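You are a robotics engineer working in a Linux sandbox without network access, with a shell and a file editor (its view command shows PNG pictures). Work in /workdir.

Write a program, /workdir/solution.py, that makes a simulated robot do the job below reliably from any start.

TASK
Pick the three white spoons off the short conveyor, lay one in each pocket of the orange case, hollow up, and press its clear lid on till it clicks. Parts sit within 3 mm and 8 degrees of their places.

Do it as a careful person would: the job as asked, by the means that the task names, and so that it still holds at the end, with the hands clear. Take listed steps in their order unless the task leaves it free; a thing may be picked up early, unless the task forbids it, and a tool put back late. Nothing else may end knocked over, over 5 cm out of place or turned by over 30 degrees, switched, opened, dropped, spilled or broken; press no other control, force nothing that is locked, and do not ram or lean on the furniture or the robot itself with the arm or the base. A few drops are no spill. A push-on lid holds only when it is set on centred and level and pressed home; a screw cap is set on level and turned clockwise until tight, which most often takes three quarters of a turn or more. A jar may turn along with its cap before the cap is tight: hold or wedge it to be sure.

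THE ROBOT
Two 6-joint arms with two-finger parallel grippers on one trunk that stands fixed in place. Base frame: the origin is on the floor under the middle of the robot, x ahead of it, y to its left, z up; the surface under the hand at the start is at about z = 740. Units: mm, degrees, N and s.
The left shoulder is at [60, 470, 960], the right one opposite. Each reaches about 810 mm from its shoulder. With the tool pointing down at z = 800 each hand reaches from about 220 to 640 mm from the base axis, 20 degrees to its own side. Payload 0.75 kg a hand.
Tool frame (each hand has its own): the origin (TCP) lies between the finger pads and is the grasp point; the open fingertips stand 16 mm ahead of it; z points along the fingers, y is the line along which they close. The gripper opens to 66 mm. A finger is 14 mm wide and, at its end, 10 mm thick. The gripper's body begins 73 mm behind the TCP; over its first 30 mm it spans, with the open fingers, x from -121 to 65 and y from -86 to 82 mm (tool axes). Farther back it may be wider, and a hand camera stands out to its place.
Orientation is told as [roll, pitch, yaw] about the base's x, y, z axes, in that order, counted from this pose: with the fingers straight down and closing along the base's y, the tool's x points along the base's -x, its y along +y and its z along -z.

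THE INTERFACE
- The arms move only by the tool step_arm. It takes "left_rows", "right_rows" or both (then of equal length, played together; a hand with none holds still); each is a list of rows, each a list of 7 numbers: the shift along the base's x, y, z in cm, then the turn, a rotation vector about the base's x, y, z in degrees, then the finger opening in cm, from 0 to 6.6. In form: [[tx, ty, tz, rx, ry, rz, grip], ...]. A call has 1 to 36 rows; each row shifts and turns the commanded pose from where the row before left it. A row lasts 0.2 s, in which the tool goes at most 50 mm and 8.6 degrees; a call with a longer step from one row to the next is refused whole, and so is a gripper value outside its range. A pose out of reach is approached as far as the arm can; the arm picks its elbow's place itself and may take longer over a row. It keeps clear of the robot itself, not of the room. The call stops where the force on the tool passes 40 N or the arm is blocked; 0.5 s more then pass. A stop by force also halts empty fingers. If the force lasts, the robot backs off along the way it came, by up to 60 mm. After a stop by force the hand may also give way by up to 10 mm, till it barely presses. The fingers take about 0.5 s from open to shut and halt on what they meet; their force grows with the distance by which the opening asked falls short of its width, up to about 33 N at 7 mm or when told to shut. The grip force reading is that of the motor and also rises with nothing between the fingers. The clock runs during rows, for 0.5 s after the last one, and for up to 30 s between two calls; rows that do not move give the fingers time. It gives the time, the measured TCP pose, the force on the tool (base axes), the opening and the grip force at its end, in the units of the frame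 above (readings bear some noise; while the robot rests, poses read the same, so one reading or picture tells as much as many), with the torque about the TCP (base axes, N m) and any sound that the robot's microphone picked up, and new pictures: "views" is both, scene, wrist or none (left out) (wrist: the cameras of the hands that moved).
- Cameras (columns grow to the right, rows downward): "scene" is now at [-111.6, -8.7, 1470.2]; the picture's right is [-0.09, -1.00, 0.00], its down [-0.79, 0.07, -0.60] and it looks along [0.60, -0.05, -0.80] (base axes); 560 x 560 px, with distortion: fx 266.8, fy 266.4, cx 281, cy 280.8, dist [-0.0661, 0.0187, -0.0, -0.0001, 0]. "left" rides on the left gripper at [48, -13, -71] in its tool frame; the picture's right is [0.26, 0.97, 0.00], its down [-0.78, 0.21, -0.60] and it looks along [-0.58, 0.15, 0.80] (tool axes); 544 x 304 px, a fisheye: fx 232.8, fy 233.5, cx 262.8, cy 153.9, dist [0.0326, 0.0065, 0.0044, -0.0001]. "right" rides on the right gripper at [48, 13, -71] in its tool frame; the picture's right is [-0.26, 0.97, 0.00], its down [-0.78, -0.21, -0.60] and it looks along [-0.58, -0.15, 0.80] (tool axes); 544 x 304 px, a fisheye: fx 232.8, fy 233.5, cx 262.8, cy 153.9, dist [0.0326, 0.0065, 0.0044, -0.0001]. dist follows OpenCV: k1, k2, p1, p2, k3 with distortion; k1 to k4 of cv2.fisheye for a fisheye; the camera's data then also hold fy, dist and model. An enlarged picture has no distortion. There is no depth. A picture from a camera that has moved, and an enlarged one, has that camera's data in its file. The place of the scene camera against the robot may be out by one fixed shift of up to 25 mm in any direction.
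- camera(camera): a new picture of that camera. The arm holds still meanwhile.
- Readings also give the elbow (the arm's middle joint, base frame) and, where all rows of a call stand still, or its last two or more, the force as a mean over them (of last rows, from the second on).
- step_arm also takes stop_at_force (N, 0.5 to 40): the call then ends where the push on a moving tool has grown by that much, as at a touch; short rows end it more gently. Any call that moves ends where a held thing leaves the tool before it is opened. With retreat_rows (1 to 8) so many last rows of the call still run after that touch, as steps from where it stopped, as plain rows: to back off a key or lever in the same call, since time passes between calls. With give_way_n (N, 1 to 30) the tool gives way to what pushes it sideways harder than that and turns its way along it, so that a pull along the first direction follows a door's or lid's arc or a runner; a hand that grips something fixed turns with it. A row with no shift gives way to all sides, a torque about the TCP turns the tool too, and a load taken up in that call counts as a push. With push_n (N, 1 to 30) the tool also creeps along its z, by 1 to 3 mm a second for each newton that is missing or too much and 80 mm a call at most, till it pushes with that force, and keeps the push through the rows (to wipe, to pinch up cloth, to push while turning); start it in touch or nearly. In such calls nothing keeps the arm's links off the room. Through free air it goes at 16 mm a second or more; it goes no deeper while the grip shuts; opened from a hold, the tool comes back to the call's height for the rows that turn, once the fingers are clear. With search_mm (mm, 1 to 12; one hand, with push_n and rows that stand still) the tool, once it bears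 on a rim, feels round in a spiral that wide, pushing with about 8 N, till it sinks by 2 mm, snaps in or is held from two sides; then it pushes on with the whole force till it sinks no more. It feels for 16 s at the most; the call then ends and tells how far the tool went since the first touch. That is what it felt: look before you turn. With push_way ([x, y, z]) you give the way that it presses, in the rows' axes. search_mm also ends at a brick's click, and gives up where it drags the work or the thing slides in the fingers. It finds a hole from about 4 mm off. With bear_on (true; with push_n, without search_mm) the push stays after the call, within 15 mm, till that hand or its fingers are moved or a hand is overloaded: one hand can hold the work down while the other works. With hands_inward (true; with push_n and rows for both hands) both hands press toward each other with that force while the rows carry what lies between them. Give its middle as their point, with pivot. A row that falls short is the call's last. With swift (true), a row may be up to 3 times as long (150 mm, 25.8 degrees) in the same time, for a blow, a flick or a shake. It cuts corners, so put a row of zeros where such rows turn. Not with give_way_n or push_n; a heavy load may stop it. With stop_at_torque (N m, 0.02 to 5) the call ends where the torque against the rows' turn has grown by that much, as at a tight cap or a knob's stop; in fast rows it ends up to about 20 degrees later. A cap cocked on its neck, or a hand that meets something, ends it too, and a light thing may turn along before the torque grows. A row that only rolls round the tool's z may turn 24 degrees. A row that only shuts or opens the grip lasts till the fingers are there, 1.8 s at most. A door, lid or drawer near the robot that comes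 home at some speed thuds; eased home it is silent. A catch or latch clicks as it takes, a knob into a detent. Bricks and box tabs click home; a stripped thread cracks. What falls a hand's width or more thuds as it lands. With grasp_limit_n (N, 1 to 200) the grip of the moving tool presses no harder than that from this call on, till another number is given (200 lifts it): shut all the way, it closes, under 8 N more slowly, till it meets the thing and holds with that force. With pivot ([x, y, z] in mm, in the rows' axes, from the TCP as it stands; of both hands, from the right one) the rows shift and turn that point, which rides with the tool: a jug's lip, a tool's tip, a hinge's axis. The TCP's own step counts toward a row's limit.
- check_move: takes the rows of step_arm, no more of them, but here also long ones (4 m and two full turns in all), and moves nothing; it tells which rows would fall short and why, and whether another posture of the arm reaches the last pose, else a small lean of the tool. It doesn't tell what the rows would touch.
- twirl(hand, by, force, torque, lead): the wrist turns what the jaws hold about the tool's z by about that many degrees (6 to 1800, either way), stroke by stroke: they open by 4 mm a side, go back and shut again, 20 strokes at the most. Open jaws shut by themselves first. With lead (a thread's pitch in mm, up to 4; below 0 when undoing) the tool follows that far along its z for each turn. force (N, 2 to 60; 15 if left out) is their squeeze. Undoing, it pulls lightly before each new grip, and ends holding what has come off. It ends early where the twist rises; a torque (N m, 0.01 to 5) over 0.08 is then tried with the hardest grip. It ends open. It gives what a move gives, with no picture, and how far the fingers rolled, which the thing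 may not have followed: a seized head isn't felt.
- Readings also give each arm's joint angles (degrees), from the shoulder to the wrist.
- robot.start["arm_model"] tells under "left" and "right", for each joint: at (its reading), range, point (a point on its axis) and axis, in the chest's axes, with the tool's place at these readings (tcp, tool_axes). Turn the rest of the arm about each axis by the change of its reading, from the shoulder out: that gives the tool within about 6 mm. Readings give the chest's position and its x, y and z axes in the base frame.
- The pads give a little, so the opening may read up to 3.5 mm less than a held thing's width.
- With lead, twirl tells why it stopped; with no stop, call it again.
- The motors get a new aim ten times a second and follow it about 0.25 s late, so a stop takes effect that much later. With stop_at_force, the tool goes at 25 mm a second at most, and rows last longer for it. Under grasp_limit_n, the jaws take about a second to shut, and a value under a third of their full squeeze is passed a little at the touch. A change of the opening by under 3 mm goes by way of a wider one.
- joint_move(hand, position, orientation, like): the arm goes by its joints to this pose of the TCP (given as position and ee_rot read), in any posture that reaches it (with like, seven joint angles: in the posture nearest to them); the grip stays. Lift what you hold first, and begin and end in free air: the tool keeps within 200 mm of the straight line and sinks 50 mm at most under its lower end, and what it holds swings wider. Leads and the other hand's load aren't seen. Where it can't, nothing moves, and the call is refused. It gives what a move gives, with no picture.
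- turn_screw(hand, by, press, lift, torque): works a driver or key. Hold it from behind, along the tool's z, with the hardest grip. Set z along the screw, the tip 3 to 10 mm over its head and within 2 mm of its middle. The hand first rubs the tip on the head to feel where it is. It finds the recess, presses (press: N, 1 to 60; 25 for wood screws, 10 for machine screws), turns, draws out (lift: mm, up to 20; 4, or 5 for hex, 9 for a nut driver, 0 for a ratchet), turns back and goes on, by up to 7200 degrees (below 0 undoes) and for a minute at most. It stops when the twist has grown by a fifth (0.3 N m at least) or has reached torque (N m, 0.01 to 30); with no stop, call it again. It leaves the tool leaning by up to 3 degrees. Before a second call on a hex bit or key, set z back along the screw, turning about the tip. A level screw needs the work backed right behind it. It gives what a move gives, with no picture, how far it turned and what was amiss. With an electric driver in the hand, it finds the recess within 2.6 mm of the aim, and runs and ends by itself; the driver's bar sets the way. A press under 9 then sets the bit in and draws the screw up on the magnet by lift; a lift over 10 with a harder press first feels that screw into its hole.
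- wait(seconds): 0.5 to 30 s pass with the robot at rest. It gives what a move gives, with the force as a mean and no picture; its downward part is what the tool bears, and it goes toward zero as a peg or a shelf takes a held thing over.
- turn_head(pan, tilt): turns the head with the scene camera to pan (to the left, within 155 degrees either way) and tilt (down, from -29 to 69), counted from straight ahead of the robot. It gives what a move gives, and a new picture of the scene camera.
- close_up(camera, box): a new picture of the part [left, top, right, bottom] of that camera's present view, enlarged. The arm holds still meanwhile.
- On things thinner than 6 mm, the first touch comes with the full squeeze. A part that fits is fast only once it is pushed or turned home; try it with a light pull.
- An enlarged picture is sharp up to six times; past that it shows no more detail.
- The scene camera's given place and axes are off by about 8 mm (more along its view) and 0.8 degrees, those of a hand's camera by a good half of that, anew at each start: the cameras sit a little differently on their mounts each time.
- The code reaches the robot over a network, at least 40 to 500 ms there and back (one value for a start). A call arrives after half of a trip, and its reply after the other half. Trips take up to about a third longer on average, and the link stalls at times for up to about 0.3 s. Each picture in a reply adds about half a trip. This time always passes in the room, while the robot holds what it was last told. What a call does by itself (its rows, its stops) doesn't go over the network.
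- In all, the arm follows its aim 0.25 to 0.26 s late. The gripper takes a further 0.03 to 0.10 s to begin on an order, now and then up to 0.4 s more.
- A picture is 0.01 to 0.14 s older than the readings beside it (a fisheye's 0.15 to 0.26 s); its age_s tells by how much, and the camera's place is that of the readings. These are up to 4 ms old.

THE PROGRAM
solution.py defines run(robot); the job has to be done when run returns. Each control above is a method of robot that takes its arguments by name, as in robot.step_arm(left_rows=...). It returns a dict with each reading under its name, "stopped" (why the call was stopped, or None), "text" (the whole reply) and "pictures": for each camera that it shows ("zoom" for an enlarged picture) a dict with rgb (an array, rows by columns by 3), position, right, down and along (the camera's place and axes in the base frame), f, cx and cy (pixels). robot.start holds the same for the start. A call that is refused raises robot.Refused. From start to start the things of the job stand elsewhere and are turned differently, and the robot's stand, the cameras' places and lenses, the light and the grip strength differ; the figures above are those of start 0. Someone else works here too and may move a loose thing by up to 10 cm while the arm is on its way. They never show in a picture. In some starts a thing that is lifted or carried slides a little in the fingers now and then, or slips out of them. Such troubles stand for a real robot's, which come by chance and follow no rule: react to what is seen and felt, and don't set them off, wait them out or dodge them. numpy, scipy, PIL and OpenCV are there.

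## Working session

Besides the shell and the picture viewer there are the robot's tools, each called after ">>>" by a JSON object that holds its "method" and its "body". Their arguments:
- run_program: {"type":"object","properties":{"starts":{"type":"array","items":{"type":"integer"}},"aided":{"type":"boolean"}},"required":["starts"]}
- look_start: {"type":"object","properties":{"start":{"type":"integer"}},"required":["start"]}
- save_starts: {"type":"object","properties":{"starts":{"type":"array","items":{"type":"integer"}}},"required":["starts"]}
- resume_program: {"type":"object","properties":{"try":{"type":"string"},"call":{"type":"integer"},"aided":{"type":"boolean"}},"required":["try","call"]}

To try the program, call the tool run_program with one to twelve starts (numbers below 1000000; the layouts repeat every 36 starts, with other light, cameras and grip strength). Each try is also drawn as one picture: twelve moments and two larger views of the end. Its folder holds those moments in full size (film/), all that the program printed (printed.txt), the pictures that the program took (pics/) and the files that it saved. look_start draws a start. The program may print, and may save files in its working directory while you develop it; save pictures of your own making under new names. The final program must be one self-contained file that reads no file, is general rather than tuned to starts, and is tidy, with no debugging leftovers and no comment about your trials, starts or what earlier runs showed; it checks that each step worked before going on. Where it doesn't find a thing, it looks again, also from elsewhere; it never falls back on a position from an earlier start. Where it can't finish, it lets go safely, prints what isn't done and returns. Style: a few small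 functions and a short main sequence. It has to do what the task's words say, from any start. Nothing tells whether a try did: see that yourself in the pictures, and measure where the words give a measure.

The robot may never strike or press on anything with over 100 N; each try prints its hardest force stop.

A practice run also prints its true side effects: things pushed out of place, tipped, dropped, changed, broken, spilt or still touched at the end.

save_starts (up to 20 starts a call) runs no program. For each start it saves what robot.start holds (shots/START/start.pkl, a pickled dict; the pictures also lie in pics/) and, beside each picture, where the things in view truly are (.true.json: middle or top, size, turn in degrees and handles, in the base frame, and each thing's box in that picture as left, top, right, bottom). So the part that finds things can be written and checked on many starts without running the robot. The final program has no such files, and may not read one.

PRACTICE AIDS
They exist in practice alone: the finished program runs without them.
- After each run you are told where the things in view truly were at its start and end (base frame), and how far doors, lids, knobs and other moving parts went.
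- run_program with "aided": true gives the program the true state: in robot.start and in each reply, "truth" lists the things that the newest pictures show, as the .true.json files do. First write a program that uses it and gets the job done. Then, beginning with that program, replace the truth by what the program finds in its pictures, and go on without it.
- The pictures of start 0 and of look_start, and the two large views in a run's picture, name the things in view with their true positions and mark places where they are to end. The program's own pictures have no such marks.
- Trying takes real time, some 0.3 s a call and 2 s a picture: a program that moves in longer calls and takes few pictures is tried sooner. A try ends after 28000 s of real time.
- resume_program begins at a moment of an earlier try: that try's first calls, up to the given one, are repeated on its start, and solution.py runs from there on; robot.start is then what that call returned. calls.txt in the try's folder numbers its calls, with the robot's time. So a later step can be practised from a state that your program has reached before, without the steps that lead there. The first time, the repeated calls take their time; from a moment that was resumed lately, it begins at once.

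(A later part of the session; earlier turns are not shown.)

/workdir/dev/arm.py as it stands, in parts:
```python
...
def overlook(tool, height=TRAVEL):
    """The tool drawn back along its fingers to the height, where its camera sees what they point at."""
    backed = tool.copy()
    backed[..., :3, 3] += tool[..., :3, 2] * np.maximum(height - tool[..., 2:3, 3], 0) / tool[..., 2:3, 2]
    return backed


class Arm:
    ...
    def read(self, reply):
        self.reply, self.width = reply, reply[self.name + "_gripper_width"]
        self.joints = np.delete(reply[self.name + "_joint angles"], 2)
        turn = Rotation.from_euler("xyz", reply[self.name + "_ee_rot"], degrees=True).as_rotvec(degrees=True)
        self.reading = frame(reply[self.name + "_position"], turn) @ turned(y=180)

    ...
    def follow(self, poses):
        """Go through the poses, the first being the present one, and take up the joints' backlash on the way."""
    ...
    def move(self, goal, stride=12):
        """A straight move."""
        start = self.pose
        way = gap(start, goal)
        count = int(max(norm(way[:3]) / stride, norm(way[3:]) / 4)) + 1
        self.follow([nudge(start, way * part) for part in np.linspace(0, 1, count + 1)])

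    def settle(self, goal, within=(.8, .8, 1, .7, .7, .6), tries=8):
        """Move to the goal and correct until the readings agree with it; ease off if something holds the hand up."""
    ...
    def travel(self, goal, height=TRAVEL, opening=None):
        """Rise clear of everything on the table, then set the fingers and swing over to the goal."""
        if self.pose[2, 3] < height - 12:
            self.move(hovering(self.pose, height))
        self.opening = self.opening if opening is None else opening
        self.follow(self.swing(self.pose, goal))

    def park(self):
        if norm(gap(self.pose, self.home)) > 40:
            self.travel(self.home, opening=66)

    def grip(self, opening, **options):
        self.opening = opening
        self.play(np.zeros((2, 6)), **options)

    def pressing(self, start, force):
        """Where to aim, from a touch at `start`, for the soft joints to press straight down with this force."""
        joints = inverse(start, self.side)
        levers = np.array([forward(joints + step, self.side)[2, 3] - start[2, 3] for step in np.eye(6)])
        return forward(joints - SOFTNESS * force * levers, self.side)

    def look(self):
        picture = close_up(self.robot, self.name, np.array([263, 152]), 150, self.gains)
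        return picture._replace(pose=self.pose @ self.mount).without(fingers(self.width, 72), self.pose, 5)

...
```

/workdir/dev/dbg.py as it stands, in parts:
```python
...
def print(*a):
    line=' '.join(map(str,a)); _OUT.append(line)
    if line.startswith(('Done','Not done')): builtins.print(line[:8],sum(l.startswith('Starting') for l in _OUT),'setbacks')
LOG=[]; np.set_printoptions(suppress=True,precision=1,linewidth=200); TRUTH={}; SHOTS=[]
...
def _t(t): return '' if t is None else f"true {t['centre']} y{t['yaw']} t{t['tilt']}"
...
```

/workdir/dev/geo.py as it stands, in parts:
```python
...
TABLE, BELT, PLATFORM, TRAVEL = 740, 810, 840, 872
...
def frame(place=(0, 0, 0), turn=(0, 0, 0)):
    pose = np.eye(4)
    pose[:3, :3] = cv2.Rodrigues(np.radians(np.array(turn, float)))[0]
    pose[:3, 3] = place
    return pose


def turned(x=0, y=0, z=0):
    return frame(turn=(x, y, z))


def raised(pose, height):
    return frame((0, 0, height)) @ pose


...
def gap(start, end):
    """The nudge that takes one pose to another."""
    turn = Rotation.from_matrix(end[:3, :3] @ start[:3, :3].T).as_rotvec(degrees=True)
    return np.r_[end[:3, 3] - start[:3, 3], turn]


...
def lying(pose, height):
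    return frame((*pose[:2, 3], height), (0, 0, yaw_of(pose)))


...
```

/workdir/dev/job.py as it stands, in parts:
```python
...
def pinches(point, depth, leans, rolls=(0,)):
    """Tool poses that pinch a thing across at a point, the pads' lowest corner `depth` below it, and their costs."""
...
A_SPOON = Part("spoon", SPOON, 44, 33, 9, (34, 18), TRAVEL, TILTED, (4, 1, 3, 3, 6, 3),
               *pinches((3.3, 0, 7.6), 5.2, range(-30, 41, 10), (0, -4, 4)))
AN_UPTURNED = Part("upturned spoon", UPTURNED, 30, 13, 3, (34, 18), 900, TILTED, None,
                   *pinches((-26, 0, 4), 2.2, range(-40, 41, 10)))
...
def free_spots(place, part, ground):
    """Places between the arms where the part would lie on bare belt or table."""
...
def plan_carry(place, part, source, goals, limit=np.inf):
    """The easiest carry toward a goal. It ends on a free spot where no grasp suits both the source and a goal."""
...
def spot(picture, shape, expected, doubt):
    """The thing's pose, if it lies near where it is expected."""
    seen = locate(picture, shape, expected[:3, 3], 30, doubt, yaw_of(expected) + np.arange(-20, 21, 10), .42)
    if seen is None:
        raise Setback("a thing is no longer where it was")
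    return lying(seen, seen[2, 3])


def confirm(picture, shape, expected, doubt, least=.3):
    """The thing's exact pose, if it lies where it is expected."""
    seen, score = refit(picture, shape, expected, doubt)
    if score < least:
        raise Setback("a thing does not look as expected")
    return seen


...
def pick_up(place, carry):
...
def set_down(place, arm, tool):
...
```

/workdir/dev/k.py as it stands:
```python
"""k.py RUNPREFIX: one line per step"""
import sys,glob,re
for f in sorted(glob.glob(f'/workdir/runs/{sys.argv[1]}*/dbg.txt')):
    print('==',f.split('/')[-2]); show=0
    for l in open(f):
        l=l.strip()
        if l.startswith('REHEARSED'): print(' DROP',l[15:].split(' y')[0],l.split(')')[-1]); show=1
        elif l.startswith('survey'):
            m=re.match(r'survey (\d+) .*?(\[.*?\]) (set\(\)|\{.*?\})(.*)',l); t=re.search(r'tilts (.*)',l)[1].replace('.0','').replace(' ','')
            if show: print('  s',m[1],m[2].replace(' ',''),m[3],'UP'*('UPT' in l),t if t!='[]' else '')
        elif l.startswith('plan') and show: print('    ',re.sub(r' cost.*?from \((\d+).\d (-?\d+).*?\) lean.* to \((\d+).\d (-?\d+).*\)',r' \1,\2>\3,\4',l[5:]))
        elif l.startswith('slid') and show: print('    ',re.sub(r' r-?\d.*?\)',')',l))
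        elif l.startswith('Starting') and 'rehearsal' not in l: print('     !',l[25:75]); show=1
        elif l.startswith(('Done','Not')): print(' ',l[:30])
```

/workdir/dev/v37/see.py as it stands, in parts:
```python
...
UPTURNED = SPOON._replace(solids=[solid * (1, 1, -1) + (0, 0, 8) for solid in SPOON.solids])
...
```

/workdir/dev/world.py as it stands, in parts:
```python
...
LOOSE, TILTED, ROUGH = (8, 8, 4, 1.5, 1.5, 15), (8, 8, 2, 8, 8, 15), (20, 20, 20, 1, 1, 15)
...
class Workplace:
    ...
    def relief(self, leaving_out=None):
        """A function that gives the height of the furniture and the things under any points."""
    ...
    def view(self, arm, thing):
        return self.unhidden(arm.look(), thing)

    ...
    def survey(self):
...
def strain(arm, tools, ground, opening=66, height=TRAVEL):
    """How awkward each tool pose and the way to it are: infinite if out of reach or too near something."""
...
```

```bash
cd /workdir; python3 dev/j.py 044 | grep -v '^      ' ; python3 dev/j.py 044_start101;python3 dev/j.py 044_start102; python3 dev/j.py 044_start105; python3 dev/k.py 044_start98; python3 dev/k.py 044_start104
```

```text
044_start100 Done: th  [-0.7 -0.2 z758 y0 t0] [-0.9 +0.3 z758 y0 t0] [-1.1 +0.9 z758 y3 t0] lid z771 case moved 29 -6
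044_start101 Done: th  [-0.7 +1.3 z758 y-1 t0] [+0.3 -0.9 z758 y-2 t0] [-0.5 -0.7 z758 y0 t0] lid z771 case moved 6 0
044_start102 Done: th  [-0.5 +0.4 z758 y-1 t0] [-0.3 +0.7 z758 y0 t0] [+0.1 +1.0 z758 y0 t0] lid z771 case moved 7 0
044_start103 Done: th  [-1.1 +0.3 z758 y-1 t0] [-0.2 +0.4 z758 y0 t0] [-0.3 +1.0 z758 y-1 t0] lid z771 case moved 12 3
044_start104 Not done  [-0.6 -0.4 z758 y1 t0] [+1.0 -0.2 z758 y0 t0] [+20.0 -55.9 z744 y71 t180] lid z757 case moved 9 -4
044_start105 Done: th  [-0.1 -0.5 z758 y-1 t0] [+1.0 -0.3 z758 y0 t0] [-0.6 +1.7 z758 y0 t0] lid z771 case moved 13 -3
044_start106 Done: th  [-0.0 +1.0 z758 y0 t0] [+1.0 +1.0 z758 y0 t0] [+2.0 +0.1 z758 y0 t0] lid z771 case moved 7 0
044_start107 Done: th  [-0.2 +1.5 z758 y1 t0] [+0.5 +0.7 z758 y0 t0] [-0.3 +0.9 z758 y0 t0] lid z771 case moved 13 3
044_start98 Not done  [-29.6 -311.5 z744 y86 t0] [-0.0 +2.0 z758 y0 t0] [+0.0 +0.0 z758 y-1 t0] lid z757 case moved 37 -14
044_start99 Done: th  [+1.0 +0.1 z758 y-1 t0] [+0.0 -0.1 z758 y1 t0] [+0.0 +0.0 z758 y0 t0] lid z771 case moved 5 0
044_start101 Done: th  [-0.7 +1.3 z758 y-1 t0] [+0.3 -0.9 z758 y-2 t0] [-0.5 -0.7 z758 y0 t0] lid z771 case moved 6 0
      a thing is no longer where it was | 108 FAILED spot long spoon expected (454.7 102.3 809.9 y-90.5 r0.0 p-0.0) last (423.0 92.9 809.9 y-108.9 r0.1 p-0.9) 0.03 true [463.0, 0.0, 814.0] y-8
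044_start102 Done: th  [-0.5 +0.4 z758 y-1 t0] [-0.3 +0.7 z758 y0 t0] [+0.1 +1.0 z758 y0 t0] lid z771 case moved 7 0
      the spoon has not gone down into its pocket | 59 long spoon (377.5 125.2 753.6 y-171.8 r-1.8 p-0.1) d [-1.9  1.1  0.6 -0.1] 0.76 true [378.0, 123.0, 758.0] y-171.0 t0
      the spoon has not gone down into its pocket | 117 long spoon (394.3 1.7 754.0 y-171.1 r-2.1 p-1.1) d [-1.5 -2.2  0.5  0.3] 0.92 true [396.0, 0.0, 758.0] y-171.0 t0
      a thing is no longer where it was | 159 FAILED spot long spoon expected (599.5 225.5 810.1 y-70.1 r0.0 p0.0) last (592.6 218.5 810.4 y-65.0 r-1.9 p1.6) 0.26 true [600.0, 211.0, 814.0] y1
044_start105 Done: th  [-0.1 -0.5 z758 y-1 t0] [+1.0 -0.3 z758 y0 t0] [-0.6 +1.7 z758 y0 t0] lid z771 case moved 13 -3
      the spoon has not gone down into its pocket | 76 long spoon (368.1 167.2 753.2 y22.9 r0.5 p-0.8) d [-1.1  2.2  0.1  5.5] 0.89 true [365.0, 170.0, 758.0] y23.0 t1
== 044_start98
     ! stopped in row 20 (left hand): the held thing left
  s 59 [(479,-43,811,148),(406,242,740,-126),(477,-110,810,178)] set() UP [((416,238,744),180)]
     slid 67 left (334.1 182.1 772.3 y14.1) [-52.9 -13.3   0. ] 0.0
  s 73 [(479,-43,811,148),(406,242,740,-126),(477,-110,810,178)] set() UP [((416,238,744),180)]
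     slid 82 left (403.2 240.9 766.0 y-178.8) [-48.   0.   0.] 3.5
  s 87 [(479,-43,811,148),(397,244,740,-126),(477,-110,810,178)] set() UP [((407,240,744),180)]
     slid 93 left (392.9 240.6 766.1 y30.9) [-41.6 -24.    0. ] 3.5
  s 98 [(479,-43,811,148),(477,-110,810,178),(362,222,740,-127)] set() UP [((371,218,744),180)]
     98 upturned spoon left 362,222>476,190 None
  s 117 [(478,-43,811,148),(477,-110,810,178),(475,186,810,-123)] set() UP [((487,180,814),180)]
     117 upturned spoon left 475,186>492,40 59
     ! stopped in row 4 (left hand): the held thing left 
  s 134 [(479,-43,811,148),(477,-110,810,178),(472,185,810,-126)] set() UP [((484,179,814),180)]
     134 upturned spoon left 472,185>492,40 59
     ! stopped in row 4 (left hand): the held thing left 
  s 147 [(479,-43,811,148),(477,-110,810,178),(468,186,810,-125)] set() UP [((479,179,814),180)]
     147 upturned spoon left 468,185>492,40 59
     ! stopped in row 4 (left hand): the held thing left 
  s 163 [(479,-43,811,148),(477,-110,810,178),(467,184,810,-127)] set() UP [((479,178,814),180)]
     163 upturned spoon left 467,184>492,40 59
     ! stopped in row 4 (left hand): the held thing left 
  s 177 [(479,-43,811,148),(477,-110,810,178),(463,185,810,-125)] set() UP [((474,179,814),180)]
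     177 upturned spoon left 462,184>492,40 59
     ! stopped in row 11 (left hand): the held thing left
  s 192 [(479,-43,811,148),(477,-110,810,178),(456,187,810,132)] set() UP [((468,181,814),180)]
     192 upturned spoon left 456,187>453,190 None
     ! the fingers missed the upturned spoon
  s 208 [(479,-43,811,148),(477,-110,810,178),(458,187,810,131)] set() UP [((469,181,814),180)]
     208 upturned spoon left 457,187>465,190 None
     ! the fingers missed the upturned spoon
  s 225 [(479,-43,811,148),(477,-110,810,178),(460,187,810,134)] set() UP [((471,180,814),180)]
     slid 232 left (471.9 143.3 829.5 y-78.0) [-16.3  60.9   0. ] 0.0
  s 237 [(479,-43,811,148),(477,-110,810,178),(446,212,810,-170)] set() UP [((457,207,814),180)]
     237 upturned spoon left 445,212>493,160 271
     ! stopped in row 4 (left hand): the held thing left 
  s 254 [(479,-43,811,148),(477,-110,810,178),(441,213,811,-173)] set() UP [((453,208,814),180)]
     254 upturned spoon left 441,213>493,160 275
     ! stopped in row 4 (left hand): the held thing left 
  s 270 [(479,-43,811,148),(477,-110,810,178),(441,213,811,-175)] set() UP [((453,207,814),180)]
     270 upturned spoon left 440,212>493,160 275
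     ! stopped in row 4 (left hand): the held thing left 
  s 286 [(479,-43,811,148),(477,-110,810,178),(440,213,810,-177)] set() UP [((452,207,814),180)]
     286 upturned spoon left 440,212>493,160 275
     ! stopped in row 3 (left hand): the held thing left 
  s 303 [(479,-43,811,148),(477,-110,810,178),(438,213,810,-178)] set() UP [((450,207,814),180)]
     303 upturned spoon left 438,213>493,160 273
     ! stopped in row 22 (left hand): the held thing left
  s 320 [(479,-43,811,148),(475,-110,811,179)] set()  
     320 spoon left 478,-42>476,160 None
     ! stopped in row 4 (left hand): the held thing left 
  s 335 [(473,-40,810,148),(475,-110,811,179)] set()  
     335 spoon left 473,-40>292,143 0
  s 360 [(475,-110,811,179)] {0}  
     360 spoon right 475,-110>453,25 None
  s 382 [(450,28,810,-88)] {0}  
     382 spoon left 450,27>292,263 1
  s 414 [] {0, 2}  
     424 upturned spoon right 493,-249>505,-140 145
     ! a thing is no longer where it was
  s 430 [] {0, 2}  
     ! the case, the lid or a white spoon is not to be se
  s 443 [] {0, 2}  
     ! the case, the lid or a white spoon is not to be se
  s 456 [] {0, 2}  
     ! the case, the lid or a white spoon is not to be se
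  s 469 [] {0, 2}  
     ! the case, the lid or a white spoon is not to be se
  s 482 [] {0, 2}  
     ! the case, the lid or a white spoon is not to be se
  s 495 [] {0, 2}  
     505 upturned spoon right 335,-110>517,-140 443
     ! a thing is no longer where it was
  s 511 [] {0, 2}  
     521 upturned spoon right 493,-250>505,-140 161
     ! a thing is no longer where it was
  s 527 [] {0, 2}  
     ! the case, the lid or a white spoon is not to be se
  s 540 [] {0, 2}  
     ! the case, the lid or a white spoon is not to be se
  Not done: 2 of 3 spoons are in
== 044_start104
     ! stopped in row 8 (left hand): the held thing left 
  s 125 [(450,-15,810,-92)] {0, 1} UP [((453,-18,814),180)]
     125 upturned spoon left 449,-15>509,85 250
     ! stopped in row 4 (left hand): the held thing left 
  s 139 [(448,-16,810,-89)] {0, 1} UP [((452,-18,814),180)]
     139 upturned spoon left 448,-15>509,85 161
     ! stopped in row 4 (left hand): the held thing left 
  s 153 [(447,-16,810,-88)] {0, 1} UP [((450,-18,814),180)]
     153 upturned spoon left 446,-15>533,85 162
     ! stopped in row 4 (left hand): the held thing left 
  s 170 [(446,-17,810,-84)] {0, 1} UP [((449,-19,814),180)]
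     170 upturned spoon left 445,-17>497,85 65
     ! a thing is no longer where it was
  s 177 [(446,-17,810,-84)] {0, 1} UP [((449,-19,814),180)]
     177 upturned spoon left 445,-17>533,85 140
     ! stopped in row 4 (left hand): the held thing left 
  s 191 [(444,-17,810,-82)] {0, 1} UP [((448,-20,814),180)]
     191 upturned spoon left 444,-17>509,85 292
     ! a thing is no longer where it was
  s 198 [(444,-17,810,-82)] {0, 1} UP [((448,-20,814),180)]
     slid 208 right (444.1 -67.0 829.8 y90.0) [ 0. 33.  0.] 0.0
  s 213 [] {0, 1}  [((447,-13,814),180)]
     223 upturned spoon left 443,-13>509,85 136
     ! stopped in row 4 (left hand): the held thing left 
  s 237 [] {0, 1}  [((446,-13,814),180)]
     247 upturned spoon left 441,-12>509,85 61
     ! stopped in row 4 (left hand): the held thing left 
  s 261 [(440,-10,810,-77)] {0, 1} UP [((444,-13,814),180)]
     261 upturned spoon left 440,-10>509,85 97
     ! stopped in row 4 (left hand): the held thing left 
  s 275 [(439,-10,810,-76)] {0, 1} UP [((443,-13,814),180)]
     275 upturned spoon left 438,-10>533,85 364
     ! stopped in row 4 (left hand): the held thing left 
  s 289 [(437,-12,810,-74)] {0, 1} UP [((440,-14,814),170)]
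     289 upturned spoon left 437,-12>497,85 142
     ! stopped in row 12 (left hand): the held thing left
  s 304 [(449,89,810,134)] {0, 1} UP [((453,88,814),180)]
     304 upturned spoon left 449,89>325,10 None
  s 325 [(326,13,740,90)] {0, 1} UP [((328,10,744),180)]
     325 upturned spoon right 325,12>509,-200 573
     ! stopped in row 4 (right hand): the held thing left
  s 339 [(325,12,740,88)] {0, 1} UP [((327,10,744),180)]
     339 upturned spoon right 324,12>509,-200 573
     ! stopped in row 4 (right hand): the held thing left
  s 352 [(323,14,740,88)] {0, 1} UP [((326,12,744),180)]
     352 upturned spoon right 322,13>509,-200 572
     ! stopped in row 4 (right hand): the held thing left
  s 367 [(323,14,740,90)] {0, 1} UP [((325,12,744),180)]
     367 upturned spoon right 322,14>509,-200 573
     ! stopped in row 4 (right hand): the held thing left
  s 380 [(322,16,740,88)] {0, 1} UP [((324,14,744),180)]
     380 upturned spoon right 321,16>509,-200 572
     ! stopped in row 4 (right hand): the held thing left
  s 395 [(322,17,740,89)] {0, 1} UP [((324,14,744),180)]
     395 upturned spoon right 321,16>509,-200 573
     ! stopped in row 4 (right hand): the held thing left
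  s 409 [(320,16,740,88)] {0, 1} UP [((323,13,744),180)]
     409 upturned spoon right 320,15>509,-200 573
     ! stopped in row 4 (right hand): the held thing left
  s 423 [(319,17,740,88)] {0, 1} UP [((321,15,744),180)]
     423 upturned spoon right 318,16>509,-200 573
     ! stopped in row 4 (right hand): the held thing left
  s 436 [(319,17,740,86)] {0, 1} UP [((322,15,744),180)]
     436 upturned spoon right 319,17>509,-200 572
     ! stopped in row 4 (right hand): the held thing left
  s 450 [(318,17,740,85)] {0, 1} UP [((321,15,744),180)]
     450 upturned spoon right 317,17>509,-200 573
     ! stopped in row 4 (right hand): the held thing left
  Not done: 2 of 3 spoons are in
```

```bash
cd /workdir; cat dev/res.py dev/x4.py dev/x3.py; grep -n -A7 "^plan.*upturned" runs/044_start104/dbg.txt | grep -E "plan|settle|gripped|stopped in" | cut -c1-170 | head -70
```

```text
"""res.py RUN N [exp]: solution.py that goes on from survey N of RUN (practice only)"""
import sys,pickle,base64,subprocess,zlib
run_,n=sys.argv[1],int(sys.argv[2]); d=f'/workdir/runs/{run_}'
L=pickle.load(open(d+'/log.pkl','rb')); st=pickle.load(open(d+'/states.pkl','rb'))[n]
head={k:v for k,v in L[1][2]['pictures']['scene'].items() if k!='rgb'}
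blob=base64.b64encode(zlib.compress(pickle.dumps((st,head)))).decode()
src=''.join(open(f'/workdir/dev/{k}.py').read() for k in ['geo','see','arm','world','job','dbg']+sys.argv[3:])
src+=f'''
import base64,zlib
def _init(p,robot):
    st,p.head=pickle.loads(zlib.decompress(base64.b64decode("{blob}"))); v,arms=pickle.loads(st)
    vars(p).update(v); p.conveyor=Shape(p.conveyor,None); p.rail=None; p.robot=robot; p.arms=[]; p.sightings=[]; r=robot.wait(seconds=.5)
    robot.start={{'pictures':{{k:{{'rgb':np.zeros(s)}} for k,s in (('scene',(560,560)),('left',(304,544)),('right',(304,544)))}}}}
    for d in arms: a=Arm.__new__(Arm); vars(a).update(d); a.robot=robot; a.load=None; a.read(r); p.arms.append(a)
Workplace.__init__=_init
'''
open('/workdir/solution.py','w').write(src)
def advance(place):
    place.survey(); ground=place.relief()
    for arm,xy in zip(place.arms,((380,-20),(370,-30))):
      for lean in range(-40,41,10):
        g=pinches((0,0,0),0,(lean,))[0][0]
        tools=np.array([frame((*xy,TABLE),(0,0,yaw))@g for yaw in range(0,360,10)]); c=strain(arm,tools,ground,20)
        if not np.isfinite(c.min()): print('no',arm.name,lean); continue
        tool=tools[c.argmin()]
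        arm.travel(hovering(tool),opening=20); arm.move(raised(tool,15)); arm.settle(raised(tool,4),within=1.1,tries=3)
        a0=arm.pose; arm.follow([a0,arm.pressing(tool,3)]); z=gap(tool,arm.pose)[2]; f=arm.reply[arm.name+'_ft_force'][2]
        arm.follow([arm.pressing(tool,3),arm.pressing(tool,6)])
        print('TOUCH',arm.name,lean,f'{c.min():.1f} {z:.1f} {f} {gap(tool,arm.pose)[2]:.1f}',arm.reply[arm.name+'_ft_force'][2])
        arm.follow([arm.pressing(tool,6),raised(tool,20)])
      arm.park()
    return True
def advance(place):
    place.survey()
    for it,(which,force,shift) in enumerate(((0,3,(-30,0,0)),(0,5,(0,30,0)),(1,3,(-25,0,0)),(1,5,(0,-30,0)),(1,2,(10,30,0)))):
        spoon=min(place.spoons,key=lambda s:s[2,3]*(1-2*which)); up=any(spoon is u for u in place.upturned); shape=UPTURNED if up else SPOON
        ground=place.relief(spoon)
        p=frame((2,0,8 if up else 2))
        starts=np.array([frame((spoon@p)[:3,3],(0,0,yaw)) for yaw in range(0,180,30)])
        cost=effort(place,A_RAKE,starts,ground)+effort(place,A_RAKE,frame(shift)@starts,ground)
        a,k,g=easiest(cost); arm=place.arms[a]; tool=inv(spoon)@raised(starts[k],-2.6)@A_RAKE.grasps[g]
        print('DRAG',up,force,shift,cost.min(),arm.name,_f(starts[k]),(spoon@tool)[:3,2])
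        arm.travel(overlook(spoon@tool),opening=0)
        with suppress(Setback): spoon=spot(place.view(arm,spoon),shape,spoon,TILTED)
        tool=spoon@tool; T=lambda:_t(_tp('long spoon',spoon[:3,3]))
        arm.move(raised(tool,15)); arm.settle(raised(tool,1),within=1.1,tries=5)
        print('  touch',gap(tool,arm.pose),arm.reply[arm.name+'_ft_force'],T())
        a0=arm.pose; aim=arm.pressing(a0,force); print('  aim',gap(a0,aim))
        way=[a0]+[frame(np.multiply(shift,s))@aim for s in np.linspace(0,1,12)]
        arm.follow(way[:2]); print('  pressed',gap(tool,arm.pose),arm.reply[arm.name+'_ft_force'],T())
        arm.follow(way[1:]); print('  dragged',gap(tool,arm.pose),arm.reply[arm.name+'_ft_force'],T())
        arm.follow([way[-1],raised(arm.pose,20)]); print('  up',gap(tool,arm.pose),T())
        place.survey()
    return True
43:plan 125 upturned spoon left cost 0.7 from (449.6 -15.5 810.3 y-92.3 r0.0 p-0.0) lean 20 roll 0 to (509.2 85.0 843.5 y-0.0 r0.0 p-80.0) 250
46-      settle 131 2 [ 0.2 -0.4 -1.  -0.2 -0.2  0.1] [-1.8, 2.3, 1.7]
47-    gripped 132 14.7 2.8
48-  # 133 436.5 stopped in row 4 (left hand): the held thing left the tool; the commanded pose is now the  
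49-Starting the step again: stopped in row 4 (left hand): the held thing left the tool; the commanded pose is now the measured one
51:plan 139 upturned spoon left cost 1.1 from (448.0 -15.5 810.3 y-89.0 r0.0 p0.0) lean 20 roll 0 to (509.2 85.0 843.5 y-0.0 r0.0 p-80.0) 161
54-      settle 145 2 [-0.7  0.5 -0.9  0.2  0.1  0. ] [-7.1, 7.2, 2.8]
55-    gripped 146 14.0 2.9
56-  # 147 494.2 stopped in row 4 (left hand): the held thing left the tool; the commanded pose is now the  
57-Starting the step again: stopped in row 4 (left hand): the held thing left the tool; the commanded pose is now the measured one
59:plan 153 upturned spoon left cost 0.9 from (446.8 -15.8 810.3 y-87.9 r0.0 p0.0) lean -20 roll 0 to (533.2 85.0 843.5 y-0.0 r0.0 p-80.0) 162
62-      settle 162 5 [ 0.3 -0.5 -0.3 -0.  -0.4 -0.5] [7.2, -8.4, -1.7]
63-    gripped 163 13.0 4.3
64-  # 164 555.3 stopped in row 4 (left hand): the held thing left the tool; the commanded pose is now the  
65-Starting the step again: stopped in row 4 (left hand): the held thing left the tool; the commanded pose is now the measured one
67:plan 170 upturned spoon left cost 1.1 from (445.5 -17.2 810.2 y-84.3 r0.0 p0.0) lean 30 roll 0 to (497.2 85.0 843.5 y-0.0 r0.0 p-80.0) 65
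71:plan 177 upturned spoon left cost 0.9 from (445.5 -17.2 810.2 y-84.4 r0.0 p0.0) lean -20 roll 0 to (533.2 85.0 843.5 y-0.0 r0.0 p-80.0) 140
74-      settle 183 2 [-0.   0.   0.1 -0.1 -0.2  0.2] [-1.3, 2.2, 2.5]
75-    gripped 184 14.3 2.7
76-  # 185 653.7 stopped in row 4 (left hand): the held thing left the tool; the commanded pose is now the  
77-Starting the step again: stopped in row 4 (left hand): the held thing left the tool; the commanded pose is now the measured one
79:plan 191 upturned spoon left cost 1.5 from (444.1 -17.4 810.2 y-82.4 r0.0 p0.0) lean 20 roll 0 to (509.2 85.0 843.5 y-0.0 r0.0 p-80.0) 292
84-      settle 206 5 [ 0.1 -0.6 -1.3 -0.1  0.  -0.1] [2.6, 3.3, -2.7]
87:plan 223 upturned spoon left cost 0.1 from (443.2 -13.0 810.2 y-82.2 r0.0 p0.0) lean 20 roll 0 to (509.2 85.0 843.5 y-0.0 r0.0 p-80.0) 136
90-      settle 229 2 [ 0.2 -0.3  0.3 -0.1  0.1  0.2] [0.4, -0.3, 2.5]
91-    gripped 230 14.0 2.4
92-  # 231 864.3 stopped in row 4 (left hand): the held thing left the tool; the commanded pose is now the  
93-Starting the step again: stopped in row 4 (left hand): the held thing left the tool; the commanded pose is now the measured one
95:plan 247 upturned spoon left cost 0.7 from (441.9 -12.7 810.2 y-79.3 r0.0 p0.0) lean 20 roll 0 to (509.2 85.0 843.5 y-0.0 r0.0 p-80.0) 61
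98-      settle 253 2 [-0.8 -0.9 -0.9  0.1 -0.2 -0.1] [-0.7, 0.8, 1.3]
99-    gripped 254 15.1 2.5
100-  # 255 976.7 stopped in row 4 (left hand): the held thing left the tool; the commanded pose is now the  
101-Starting the step again: stopped in row 4 (left hand): the held thing left the tool; the commanded pose is now the measured one
103:plan 261 upturned spoon left cost 1.1 from (440.5 -10.2 810.3 y-77.3 r0.0 p0.0) lean 20 roll 0 to (509.2 85.0 843.5 y-0.0 r0.0 p-80.0) 97
106-      settle 267 2 [-0.1 -0.3 -0.7 -0.1  0.  -0.1] [-0.9, 1.2, 0.5]
107-    gripped 268 14.6 3.2
108-  # 269 1028.6 stopped in row 4 (left hand): the held thing left the tool; the commanded pose is now the  
109-Starting the step again: stopped in row 4 (left hand): the held thing left the tool; the commanded pose is now the measured one
111:plan 275 upturned spoon left cost 0.9 from (438.7 -10.1 810.3 y-75.7 r0.0 p0.0) lean -20 roll 0 to (533.2 85.0 843.5 y-0.0 r0.0 p-80.0) 364
114-      settle 281 2 [ 0.5  0.5 -0.2  0.3 -0.2  0. ] [0.1, 0.6, 2.3]
115-    gripped 282 11.4 3.0
116-  # 283 1077.8 stopped in row 4 (left hand): the held thing left the tool; the commanded pose is now the  
117-Starting the step again: stopped in row 4 (left hand): the held thing left the tool; the commanded pose is now the measured one
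119:plan 289 upturned spoon left cost 1.1 from (437.3 -12.2 810.3 y-74.3 r0.0 p0.0) lean 30 roll 0 to (497.2 85.0 843.5 y-0.0 r0.0 p-80.0) 142
122-      settle 296 3 [-0.3 -0.2 -0.4 -0.2 -0.1 -0. ] [7.6, -6.0, -0.1]
123-    gripped 297 13.7 3.1
124-  # 299 1138.7 stopped in row 12 (left hand): the held thing left the tool; the commanded pose is now the 
125-Starting the step again: stopped in row 12 (left hand): the held thing left the tool; the commanded pose is now the measured one
127:plan 304 upturned spoon left cost 2.3 from (449.4 89.4 810.3 y134.2 r0.0 p0.0) lean -10 roll 0 to (325.1 10.0 740.0 y90.0 r0.0 p0.0) None
130-      settle 313 5 [-1.6  0.9 -1.5  0.3  0.4 -0.2] [-0.2, 0.0, -2.9]
131-    gripped 314 16.5 5.3
133:plan 325 upturned spoon right cost 0.1 from (325.6 12.7 740.2 y90.1 r0.0 p0.0) lean 20 roll 0 to (509.2 -200.0 843.5 y-0.0 r0.0 p-80.0) 573
136-      settle 331 2 [-0.3  0.5  0.9  0.2 -0.2  0.3] [-2.5, -1.7, 2.7]
137-    gripped 332 14.2 4.0
138-  # 333 1260.1 stopped in row 4 (right hand): the held thing left the tool; the commanded pose is now the 
139-Starting the step again: stopped in row 4 (right hand): the held thing left the tool; the commanded pose is now the measured one
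141:plan 339 upturned spoon right cost 0.2 from (324.6 12.4 740.2 y87.6 r0.0 p0.0) lean 20 roll 0 to (509.2 -200.0 843.5 y-0.0 r0.0 p-80.0) 573
144-      settle 344 1 [ 0.5 -0.7  0.5  0.1 -0.2 -0.1] [-4.4, -7.1, 3.6]
145-    gripped 345 13.1 2.2
146-  # 346 1317.6 stopped in row 4 (right hand): the held thing left the tool; the commanded pose is now the 
147-Starting the step again: stopped in row 4 (right hand): the held thing left the tool; the commanded pose is now the measured one
149:plan 352 upturned spoon right cost 1.4 from (322.9 13.9 740.2 y88.4 r0.0 p0.0) lean 20 roll 0 to (509.2 -200.0 843.5 y-0.0 r0.0 p-80.0) 572
152-      settle 359 3 [-0.2 -0.1 -0.2 -0.1 -0.2  0.3] [-0.1, 0.2, 1.9]
153-    gripped 360 13.7 2.8
154-  # 361 1376.3 stopped in row 4 (right hand): the held thing left the tool; the commanded pose is now the 
155-Starting the step again: stopped in row 4 (right hand): the held thing left the tool; the commanded pose is now the measured one
157:plan 367 upturned spoon right cost 0.3 from (322.6 14.3 740.2 y90.2 r0.0 p0.0) lean 20 roll 0 to (509.2 -200.0 843.5 y-0.0 r0.0 p-80.0) 573
160-      settle 372 1 [-0.3  0.1 -0.3  0.  -0.2 -0. ] [-4.4, -6.2, 2.4]
161-    gripped 373 14.1 5.2
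162-  # 374 1431.5 stopped in row 4 (right hand): the held thing left the tool; the commanded pose is now the 
```

```bash
cd /workdir; sed -i 's/p.rail=None;/p.rail=Shape(p.conveyor.solids[:1],None)._replace(solids=[p.conveyor.solids[0]*(6\/67,1,1)-(61,0,0)]);/' dev/res.py
cat > dev/x5.py <<'E'
def _true():
    t=[t for t in LOG[-1][2]['truth'] if t['name']=='long spoon' and t['tilt']>45]
    return t[0] if t else None
def advance(place):
    place.survey(); spoon=place.upturned[0]
    T=[(-26,0,3,3),(-26,20,3,3),(-26,-20,3,3),(-26,40,3,3),(-26,-40,3,3),(-26,20,3,9),(-26,-20,3,9),(3.5,0,3,3),(3.5,0,3,9),(3.5,10,3,3),(3.5,-10,3,3),(3.5,25,3,3),(3.5,-25,3,3),(3.5,0,0,3),(-26,20,6,3),(-26,-20,6,3),(-26,0,3,9)]
    for x,lean,force,sq in T:
        g=pinches((x,0,0),0,(lean,))[0]; ground=place.relief(spoon)
        c=np.array([strain(a,spoon@g,ground,44) for a in place.arms]); a,k=np.unravel_index(c.argmin(),c.shape); arm=place.arms[a]; g=g[k]
        if not np.isfinite(c.min()): print('TRY none',x,lean); continue
        try:
            place.arms[1-a].park()
            arm.travel(overlook(spoon@g),opening=44 if x>0 else 30)
            spoon=spot(place.view(arm,spoon),UPTURNED,spoon,TILTED)
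            arm.move(raised(spoon@g,20))
            spoon=lying(confirm(place.view(arm,spoon),UPTURNED,spoon,TILTED),BELT); tool=spoon@g
            arm.settle(raised(tool,2),within=1.1,tries=4)
            arm.follow([arm.pose,arm.pressing(tool,force)]); e=gap(tool,arm.pose); op=arm.opening
            arm.grip(0,grasp_limit_n=sq); w0=arm.width; e2=gap(tool,arm.pose)[2]
            try:
                arm.move(raised(tool,14)); w1=arm.width; arm.read(arm.robot.wait(seconds=6)); arm.look(); o=f'held {w1} {arm.width} {_t(_true())}'
            except Setback: o='LOST'
            print('TRY',x,lean,k,force,sq,arm.name,e[:3],f'{e2:.1f}',w0,o)
            arm.move(raised(tool,3)); arm.grip(op); arm.move(raised(arm.pose,30))
        except Setback as s: print('TRY fail',x,lean,s)
    return True
E
python3 dev/res.py 044_start104 125 x5
```

```text
(no output)
```

>>> {"method": "resume_program", "body": {"try": "044_start104", "call": 125, "aided": true}}

```text
start 104: the program crashed; ended at 394 s after 4 calls; force stops 0; side effects: none; picture: runs/045_start104/film.png
truly, at the start (base frame, mm): spoon case middle [352.0, 167.0, 750.0], turned -73.0 degrees; long spoon middle [501.0, 242.0, 814.0], turned 106.0 degrees; long spoon middle [502.0, 69.0, 814.0], turned 163.0 degrees; long spoon middle [496.0, -15.0, 814.0], turned -81.0 degrees; case lid middle [328.0, -142.0, 757.0], turned -102.0 degrees; long scorched spoon middle [500.0, -150.0, 814.0], turned -160.0 degrees; long scorched spoon middle [505.0, 145.0, 814.0], turned 38.0 degrees
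truly, at the end (base frame, mm): spoon case middle [343.0, 164.0, 750.0], turned -76.0 degrees; long spoon middle [327.0, 222.0, 758.0], turned 13.0 degrees; long spoon middle [344.0, 163.0, 758.0], turned 14.0 degrees; long spoon middle [478.0, -11.0, 814.0], turned -73.0 degrees; case lid middle [328.0, -142.0, 757.0], turned -102.0 degrees; door lever middle [672.0, 712.0, 1021.0], turned to -0.0 degrees (shut 0.0, open 40.0); long scorched spoon middle [505.0, 145.0, 814.0], turned 38.0 degrees; long scorched spoon middle [500.0, -150.0, 814.0], turned -160.0 degrees
truly, parts that move: door lever turns from 0 (shut) to 40 (open) degrees: -0 at the start, -0 to -0 on the way, -0 at the end
Traceback (most recent call last):
  File "solution.py", line 1148, in run
    try: _run(robot)
         ~~~~^^^^^^^
  File "solution.py", line 1058, in run
    if advance(place):
       ~~~~~~~^^^^^^^
  File "solution.py", line 1155, in advance
    place.survey(); spoon=place.upturned[0]
                          ~~~~~~~~~~~~~~^^^
IndexError: list index out of range
```

```bash
cd /workdir; d=$(ls -d runs/045*); grep -E "^TRY|survey" $d/dbg.txt | cut -c1-200
```

```text
survey 4 389.9 case (340.0 164.6 740.1 y-76.5 r0.3 p0.0) lid (325.5 -139.0 740.0 y77.9 r-0.0 p-0.0) [(475, -9, 810, -73)] {0, 1} tilts []
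```

```bash
cd /workdir; cat dev/flip.py dev/x2.py dev/x1.py; ls runs | grep -E "^03[2-6]"
```

```text
# practice only: first turn the spoons hollow down, to rehearse turning them back
_adv=advance; _todo=[2]
_UP=A_SPOON._replace(carry_height=900)
def advance(place):
    if not place.calibrated: calibrate(place)
    if _todo[0]:
        put_back(place); place.survey()
        goals=free_spots(place,AN_UPTURNED,place.relief())@frame((34,0,0),(0,0,180))@turned(y=105)@frame((-34,0,-8))
        cs=[plan_carry(place,_UP,s,goals) for s in place.spoons if not any(s is u for u in place.upturned)]
        cs=[c for c in cs if np.isfinite(c.cost)]
        if not cs: _todo[0]=0
        if cs:
            c=min(cs,key=lambda c:c.cost); print('REHEARSE'); _todo[0]-=c.goal is not None; pick_up(place,c); set_down(place,c.arm,c.stop@c.grasp)
        return False
    return _adv(place)
def fill_a_pocket(place):
    print('Done turning'); raise SystemExit
def draw_case_out(place,room): fill_a_pocket(place)
_run2=run
def run(robot):
    try: _run2(robot)
    except SystemExit: pass
def advance(place):
    place.survey()
    for it,(force,length) in enumerate(((4,25),(7,25),(10,25))):
        ground=place.relief()
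        pts=[frame((x,y,INSERT_TOP)) for x in(-85,-30,30,85) for y in(-35,-28,-21,22,28,35)]
        starts=np.array([frame((place.case@p)[:3,3],(0,0,yaw)) for p in pts for yaw in range(0,180,30)])
        cost=effort(place,A_RAKE,starts,ground)+norm((starts-place.case)[:,:2,3],axis=1)[:,None]/40
        a,k,g=easiest(cost); arm=place.arms[a]; tool=inv(place.case)@raised(starts[k],-2.6)@A_RAKE.grasps[g]
        print('DRAG',cost.min(),arm.name,_f(starts[k]),(place.case@tool)[:3,2])
        arm.travel(overlook(place.case@tool),opening=0)
        case=confirm(place.view(arm,place.case),CASE,place.case,FLAT,.1); tool=case@tool
        arm.move(raised(tool,15)); arm.settle(raised(tool,1),within=1.1,tries=5)
        print('  touch',gap(tool,arm.pose),arm.reply[arm.name+'_ft_force'],_t(_tp('spoon case')))
        a0=arm.pose; aim=arm.pressing(a0,force); print('  aim',gap(a0,aim))
        way=[a0]+[frame((-s,0,0))@aim for s in np.arange(0,length+1,2.5)]
        arm.follow(way[:2]); print('  pressed',gap(tool,arm.pose),arm.reply[arm.name+'_ft_force'],_t(_tp('spoon case')))
        arm.follow(way[1:]); print('  dragged',gap(tool,arm.pose),arm.reply[arm.name+'_ft_force'],_t(_tp('spoon case')))
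        arm.follow([way[-1],raised(arm.pose,20)]); print('  up',gap(tool,arm.pose),_t(_tp('spoon case')))
        place.survey()
    return True
def advance(place):
    arm=place.arms[0]; place.survey(); pose=place.upturned[0]
    #       x, corner height, lean, squeeze, press
    tests=[(3.5,2,0,9,7),(3.5,2,0,3,7),(3.5,2,-10,9,7),(-26,1,0,3,0),(-26,1,-30,3,0),(-26,2,-30,3,6),(-5,4,0,3,0),(-5,4,-30,3,0),(-26,1,0,9,0),(3.5,2,0,9,7),(3.5,2,-20,9,7),(3.5,2,0,30,7)]
    for x,h,lean,sq,pr in tests:
        g=pinches((x,0,0),-h,(lean,))[0]; c=strain(arm,pose@g,place.relief(place.upturned[0])); c=np.where(np.isfinite(c),c,9)+[0,.5]; g=g[c.argmin()]
        try:
            arm.travel(overlook(pose@g),opening=44)
            pose=locate(place.view(arm,pose),UPTURNED,pose[:3,3],50,TILTED,range(0,360,10),.4,(0,180)); pose=lying(pose,pose[2,3])
            g=pinches((x,0,0),-h,(lean,))[0]; c=strain(arm,pose@g,place.relief(place.upturned[0])); c=np.where(np.isfinite(c),c,9)+[0,.5]; g=g[c.argmin()]
            arm.travel(raised(pose@g,20),height=0); pose=confirm(place.view(arm,pose),UPTURNED,pose,TILTED); pose=lying(pose,pose[2,3])
            lower(arm,pose@g)
            if pr: arm.move(raised(arm.pose,-pr))
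            z0=gap(pose@g,arm.pose)[:3]; f0=arm.reply['left_ft_force']; t0=_t(_tp('long spoon',pose[:3,3]))
            arm.grip(0,grasp_limit_n=sq); w=arm.width; z1=gap(pose@g,arm.pose)[:3]
            print('TEST',(x,h,lean,sq,pr),c.round(1),z0,f0,z1,'w',w,t0,'->',_t(_tp('long spoon',pose[:3,3])))
            if w>3:
                arm.move(raised(pose@g,8)); arm.play(np.zeros((10,6))); print('   LIFTED',arm.width,_t(_tp('long spoon',pose[:3,3])))
                arm.move(raised(pose@g,1))
        except Setback as e: print('   FAIL',(x,h,lean,sq,pr),e)
        arm.grip(44); arm.move(raised(arm.pose,30))
    return True
032_start79
032_start81
033_start77
033_start82
034_start77
034_start82
035_start77
036_start77
```

```bash
cd /workdir; python3 - <<'E'
s=open('dev/x5.py').read()
s=s.replace("""    place.survey(); spoon=place.upturned[0]
""","""    place.survey()
    while not place.upturned:
        up=A_SPOON._replace(carry_height=900); sp=free_spots(place,AN_UPTURNED,place.relief()); sp=sp[(sp[:,2,3]==BELT)&(abs(sp[:,0,3]-place.belt[0,3]+15)<20)&(sp[:,1,3]>20)]
        c=plan_carry(place,up,place.spoons[0],sp@frame((34,0,0),(0,0,180))@turned(y=105)@frame((-34,0,-8)))
        pick_up(place,c); set_down(place,c.arm,c.stop@c.grasp); place.survey()
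    spoon=place.upturned[0]; level=BELT if spoon[2,3]>790 else TABLE
""").replace("TILTED),BELT)","TILTED),level)")
open('dev/x5.py','w').write(s)
E
python3 dev/res.py 044_start104 125 x5
```

```text
(no output)
```

>>> {"method": "resume_program", "body": {"try": "044_start104", "call": 125, "aided": true}}

```text
start 104: the program ran to its end; ended at 626 s after 83 calls; force stops 0; side effects: none; picture: runs/046_start104/film.png
truly, at the start (base frame, mm): spoon case middle [352.0, 167.0, 750.0], turned -73.0 degrees; long spoon middle [501.0, 242.0, 814.0], turned 106.0 degrees; long spoon middle [502.0, 69.0, 814.0], turned 163.0 degrees; long spoon middle [496.0, -15.0, 814.0], turned -81.0 degrees; case lid middle [328.0, -142.0, 757.0], turned -102.0 degrees; long scorched spoon middle [500.0, -150.0, 814.0], turned -160.0 degrees; long scorched spoon middle [505.0, 145.0, 814.0], turned 38.0 degrees
truly, at the end (base frame, mm): spoon case middle [343.0, 164.0, 750.0], turned -76.0 degrees; long spoon middle [327.0, 222.0, 758.0], turned 13.0 degrees; long spoon middle [344.0, 163.0, 758.0], turned 14.0 degrees; long spoon middle [467.0, 83.0, 814.0], turned 43.0 degrees; case lid middle [328.0, -142.0, 757.0], turned -102.0 degrees; long scorched spoon middle [505.0, 145.0, 814.0], turned 38.0 degrees; door lever middle [672.0, 712.0, 1021.0], turned to -0.0 degrees (shut 0.0, open 40.0)
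truly, parts that move: door lever turns from 0 (shut) to 40 (open) degrees: -0 at the start, -0 to -0 on the way, -0 at the end
Done: th 0 setbacks
```

```bash
cd /workdir; d=$(ls -d runs/046*); grep -E "^TRY|survey|Starting" $d/dbg.txt | cut -c1-200
```

```text
survey 4 389.9 case (340.0 164.7 740.1 y-76.6 r0.2 p0.0) lid (325.5 -139.0 740.0 y78.3 r-0.0 p-0.0) [(475, -9, 810, -73)] {0, 1} tilts []
survey 21 453.6 case (340.0 164.7 740.1 y-76.6 r0.2 p0.0) lid (325.6 -138.9 740.0 y78.2 r-0.0 p-0.0) [(478, 76, 810, 49)] {0, 1} UPTURNED (478.0 76.0 809.9 y49.3 r0.0 p0.0) tilts [((481.0, 74.0, 814.0
TRY -26 0 0 3 3 left [0.4 0.5 1.3] 1.4 26.8 held 10.2 0.1 true [480.0, 75.0, 814.0] y51.0 t180
TRY -26 20 0 3 3 left [-0.9 -0.5  1.6] 1.6 24.4 held 17.7 17.7 true [480.0, 78.0, 815.0] y49.0 t179
TRY -26 -20 1 3 3 left [-0.6  0.2  1.6] 1.8 27.1 held 16.6 0.0 true [479.0, 76.0, 814.0] y47.0 t180
TRY none -26 40
TRY -26 -40 0 3 3 right [0.4 0.4 0.9] 1.1 18.7 held 15.7 15.7 true [465.0, 79.0, 815.0] y43.0 t180
TRY none -26 20
TRY none -26 -20
TRY none 3.5 0
TRY none 3.5 0
TRY none 3.5 10
TRY none 3.5 -10
TRY none 3.5 25
TRY none 3.5 -25
TRY none 3.5 0
TRY none -26 20
TRY none -26 -20
TRY none -26 0
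```

```bash
cd /workdir; cat > dev/x5.py <<'E'
def _true():
    t=[t for t in LOG[-1][2]['truth'] if t['name']=='long spoon' and t['tilt']>45]
    return t[0] if t else None
def advance(place):
    place.survey()
    while not place.upturned:
        up=A_SPOON._replace(carry_height=900); sp=free_spots(place,AN_UPTURNED,place.relief()); sp=sp[(sp[:,2,3]==BELT)&(abs(sp[:,0,3]-place.belt[0,3]+15)<20)&(sp[:,1,3]>-60)&(sp[:,1,3]<30)]
        c=plan_carry(place,up,place.spoons[0],sp@frame((34,0,0),(0,0,180))@turned(y=105)@frame((-34,0,-8)))
        pick_up(place,c); set_down(place,c.arm,c.stop@c.grasp); place.survey()
    spoon=place.upturned[0]; level=BELT if spoon[2,3]>790 else TABLE; place.spoons=[]
    T=[(-26,0,2,9),(-26,20,2,9),(-26,-20,2,9),(-26,40,2,9),(-26,-40,2,9),(-26,20,1,5),(-26,-20,1,5),(-26,35,1,5),(-26,-35,1,5),(3.5,0,2,9),(3.5,10,2,9),(3.5,-10,2,9),(3.5,25,2,9),(3.5,-25,2,9),(3.5,0,1,5),(3.5,5,1,5),(-26,20,4,15),(-26,-20,4,15),(-26,0,1,5),(3.5,0,2,9)]
    for x,lean,force,sq in T:
        g=pinches((x,0,0),0,(lean,))[0]; ground=place.relief(spoon)
        c=np.array([strain(a,spoon@g,ground,44) for a in place.arms]); a,k=np.unravel_index(c.argmin(),c.shape); arm=place.arms[a]; g=g[k]
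        if not np.isfinite(c.min()): print('TRY none',x,lean); continue
        try:
            place.arms[1-a].park()
            arm.travel(overlook(spoon@g),opening=44 if x>0 else 30)
            spoon=spot(place.view(arm,spoon),UPTURNED,spoon,TILTED)
            arm.move(raised(spoon@g,20))
            spoon=lying(confirm(place.view(arm,spoon),UPTURNED,spoon,TILTED),level); tool=spoon@g
            arm.settle(raised(tool,2),within=1.1,tries=4)
            arm.follow([arm.pose,arm.pressing(tool,force)]); e=gap(tool,arm.pose); op=arm.opening
            arm.grip(0,grasp_limit_n=sq); w0=arm.width; e2=gap(tool,arm.pose)[2]
            try:
                arm.follow([arm.pressing(tool,force),tool,raised(tool,7),raised(tool,14)]); w1=arm.width; arm.read(arm.robot.wait(seconds=6)); arm.look(); o=f'held {w1} {arm.width} {_t(_true())}'
            except Setback: o='LOST'
            print('TRY',x,lean,k,force,sq,arm.name,e[:3],f'{e2:.1f}',w0,o)
            arm.move(raised(tool,3)); arm.grip(op); arm.move(raised(arm.pose,30))
        except Setback as s: print('TRY fail',x,lean,s)
    return True
E
python3 dev/res.py 044_start104 125 x5
```

```text
(no output)
```

>>> {"method": "resume_program", "body": {"try": "044_start104", "call": 125, "aided": true}}

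```text
start 104: the program crashed; ended at 394 s after 4 calls; force stops 0; side effects: none; picture: runs/047_start104/film.png
truly, at the start (base frame, mm): spoon case middle [352.0, 167.0, 750.0], turned -73.0 degrees; long spoon middle [501.0, 242.0, 814.0], turned 106.0 degrees; long spoon middle [502.0, 69.0, 814.0], turned 163.0 degrees; long spoon middle [496.0, -15.0, 814.0], turned -81.0 degrees; case lid middle [328.0, -142.0, 757.0], turned -102.0 degrees; long scorched spoon middle [500.0, -150.0, 814.0], turned -160.0 degrees; long scorched spoon middle [505.0, 145.0, 814.0], turned 38.0 degrees
truly, at the end (base frame, mm): spoon case middle [343.0, 164.0, 750.0], turned -76.0 degrees; long spoon middle [327.0, 222.0, 758.0], turned 13.0 degrees; long spoon middle [344.0, 163.0, 758.0], turned 14.0 degrees; long spoon middle [478.0, -11.0, 814.0], turned -73.0 degrees; case lid middle [328.0, -142.0, 757.0], turned -102.0 degrees; door lever middle [672.0, 712.0, 1021.0], turned to -0.0 degrees (shut 0.0, open 40.0); long scorched spoon middle [505.0, 145.0, 814.0], turned 38.0 degrees; long scorched spoon middle [500.0, -150.0, 814.0], turned -160.0 degrees
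truly, parts that move: door lever turns from 0 (shut) to 40 (open) degrees: -0 at the start, -0 to -0 on the way, -0 at the end
Traceback (most recent call last):
  File "solution.py", line 1148, in run
    try: _run(robot)
         ~~~~^^^^^^^
  File "solution.py", line 1058, in run
    if advance(place):
       ~~~~~~~^^^^^^^
  File "solution.py", line 1158, in advance
    c=plan_carry(place,up,place.spoons[0],sp@frame((34,0,0),(0,0,180))@turned(y=105)@frame((-34,0,-8)))
  File "solution.py", line 761, in plan_carry
    (stops, costs), at_source = routes(place, part, goals, ground), effort(place, part, [source], ground)
                                ~~~~~~^^^^^^^^^^^^^^^^^^^^^^^^^^^^
  File "solution.py", line 753, in routes
    onward = (at_spot + costs.min(1, keepdims=True)).min((0, 2))
                        ~~~~~~~~~^^^^^^^^^^^^^^^^^^
ValueError: zero-size array to reduction operation minimum which has no identity
```

```bash
cd /workdir; d=$(ls -d runs/047*); grep -E "^TRY|survey|Starting" $d/dbg.txt | cut -c1-200
```

```text
survey 4 389.9 case (340.0 164.7 740.1 y-76.6 r0.2 p0.0) lid (325.5 -139.0 740.0 y78.3 r-0.0 p-0.0) [(475, -9, 810, -73)] {0, 1} tilts []
```

```bash
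cd /workdir; sed -i 's/sp=free_spots(place,AN_UPTURNED,place.relief());/sp=free_spots(place,AN_UPTURNED,place.relief(place.spoons[0]));/; s/(sp\[:,1,3\]>-60)&(sp\[:,1,3\]<30)/(sp[:,1,3]>-60)\&(sp[:,1,3]<50)/' dev/x5.py; python3 dev/res.py 044_start104 125 x5
```

```text
(no output)
```

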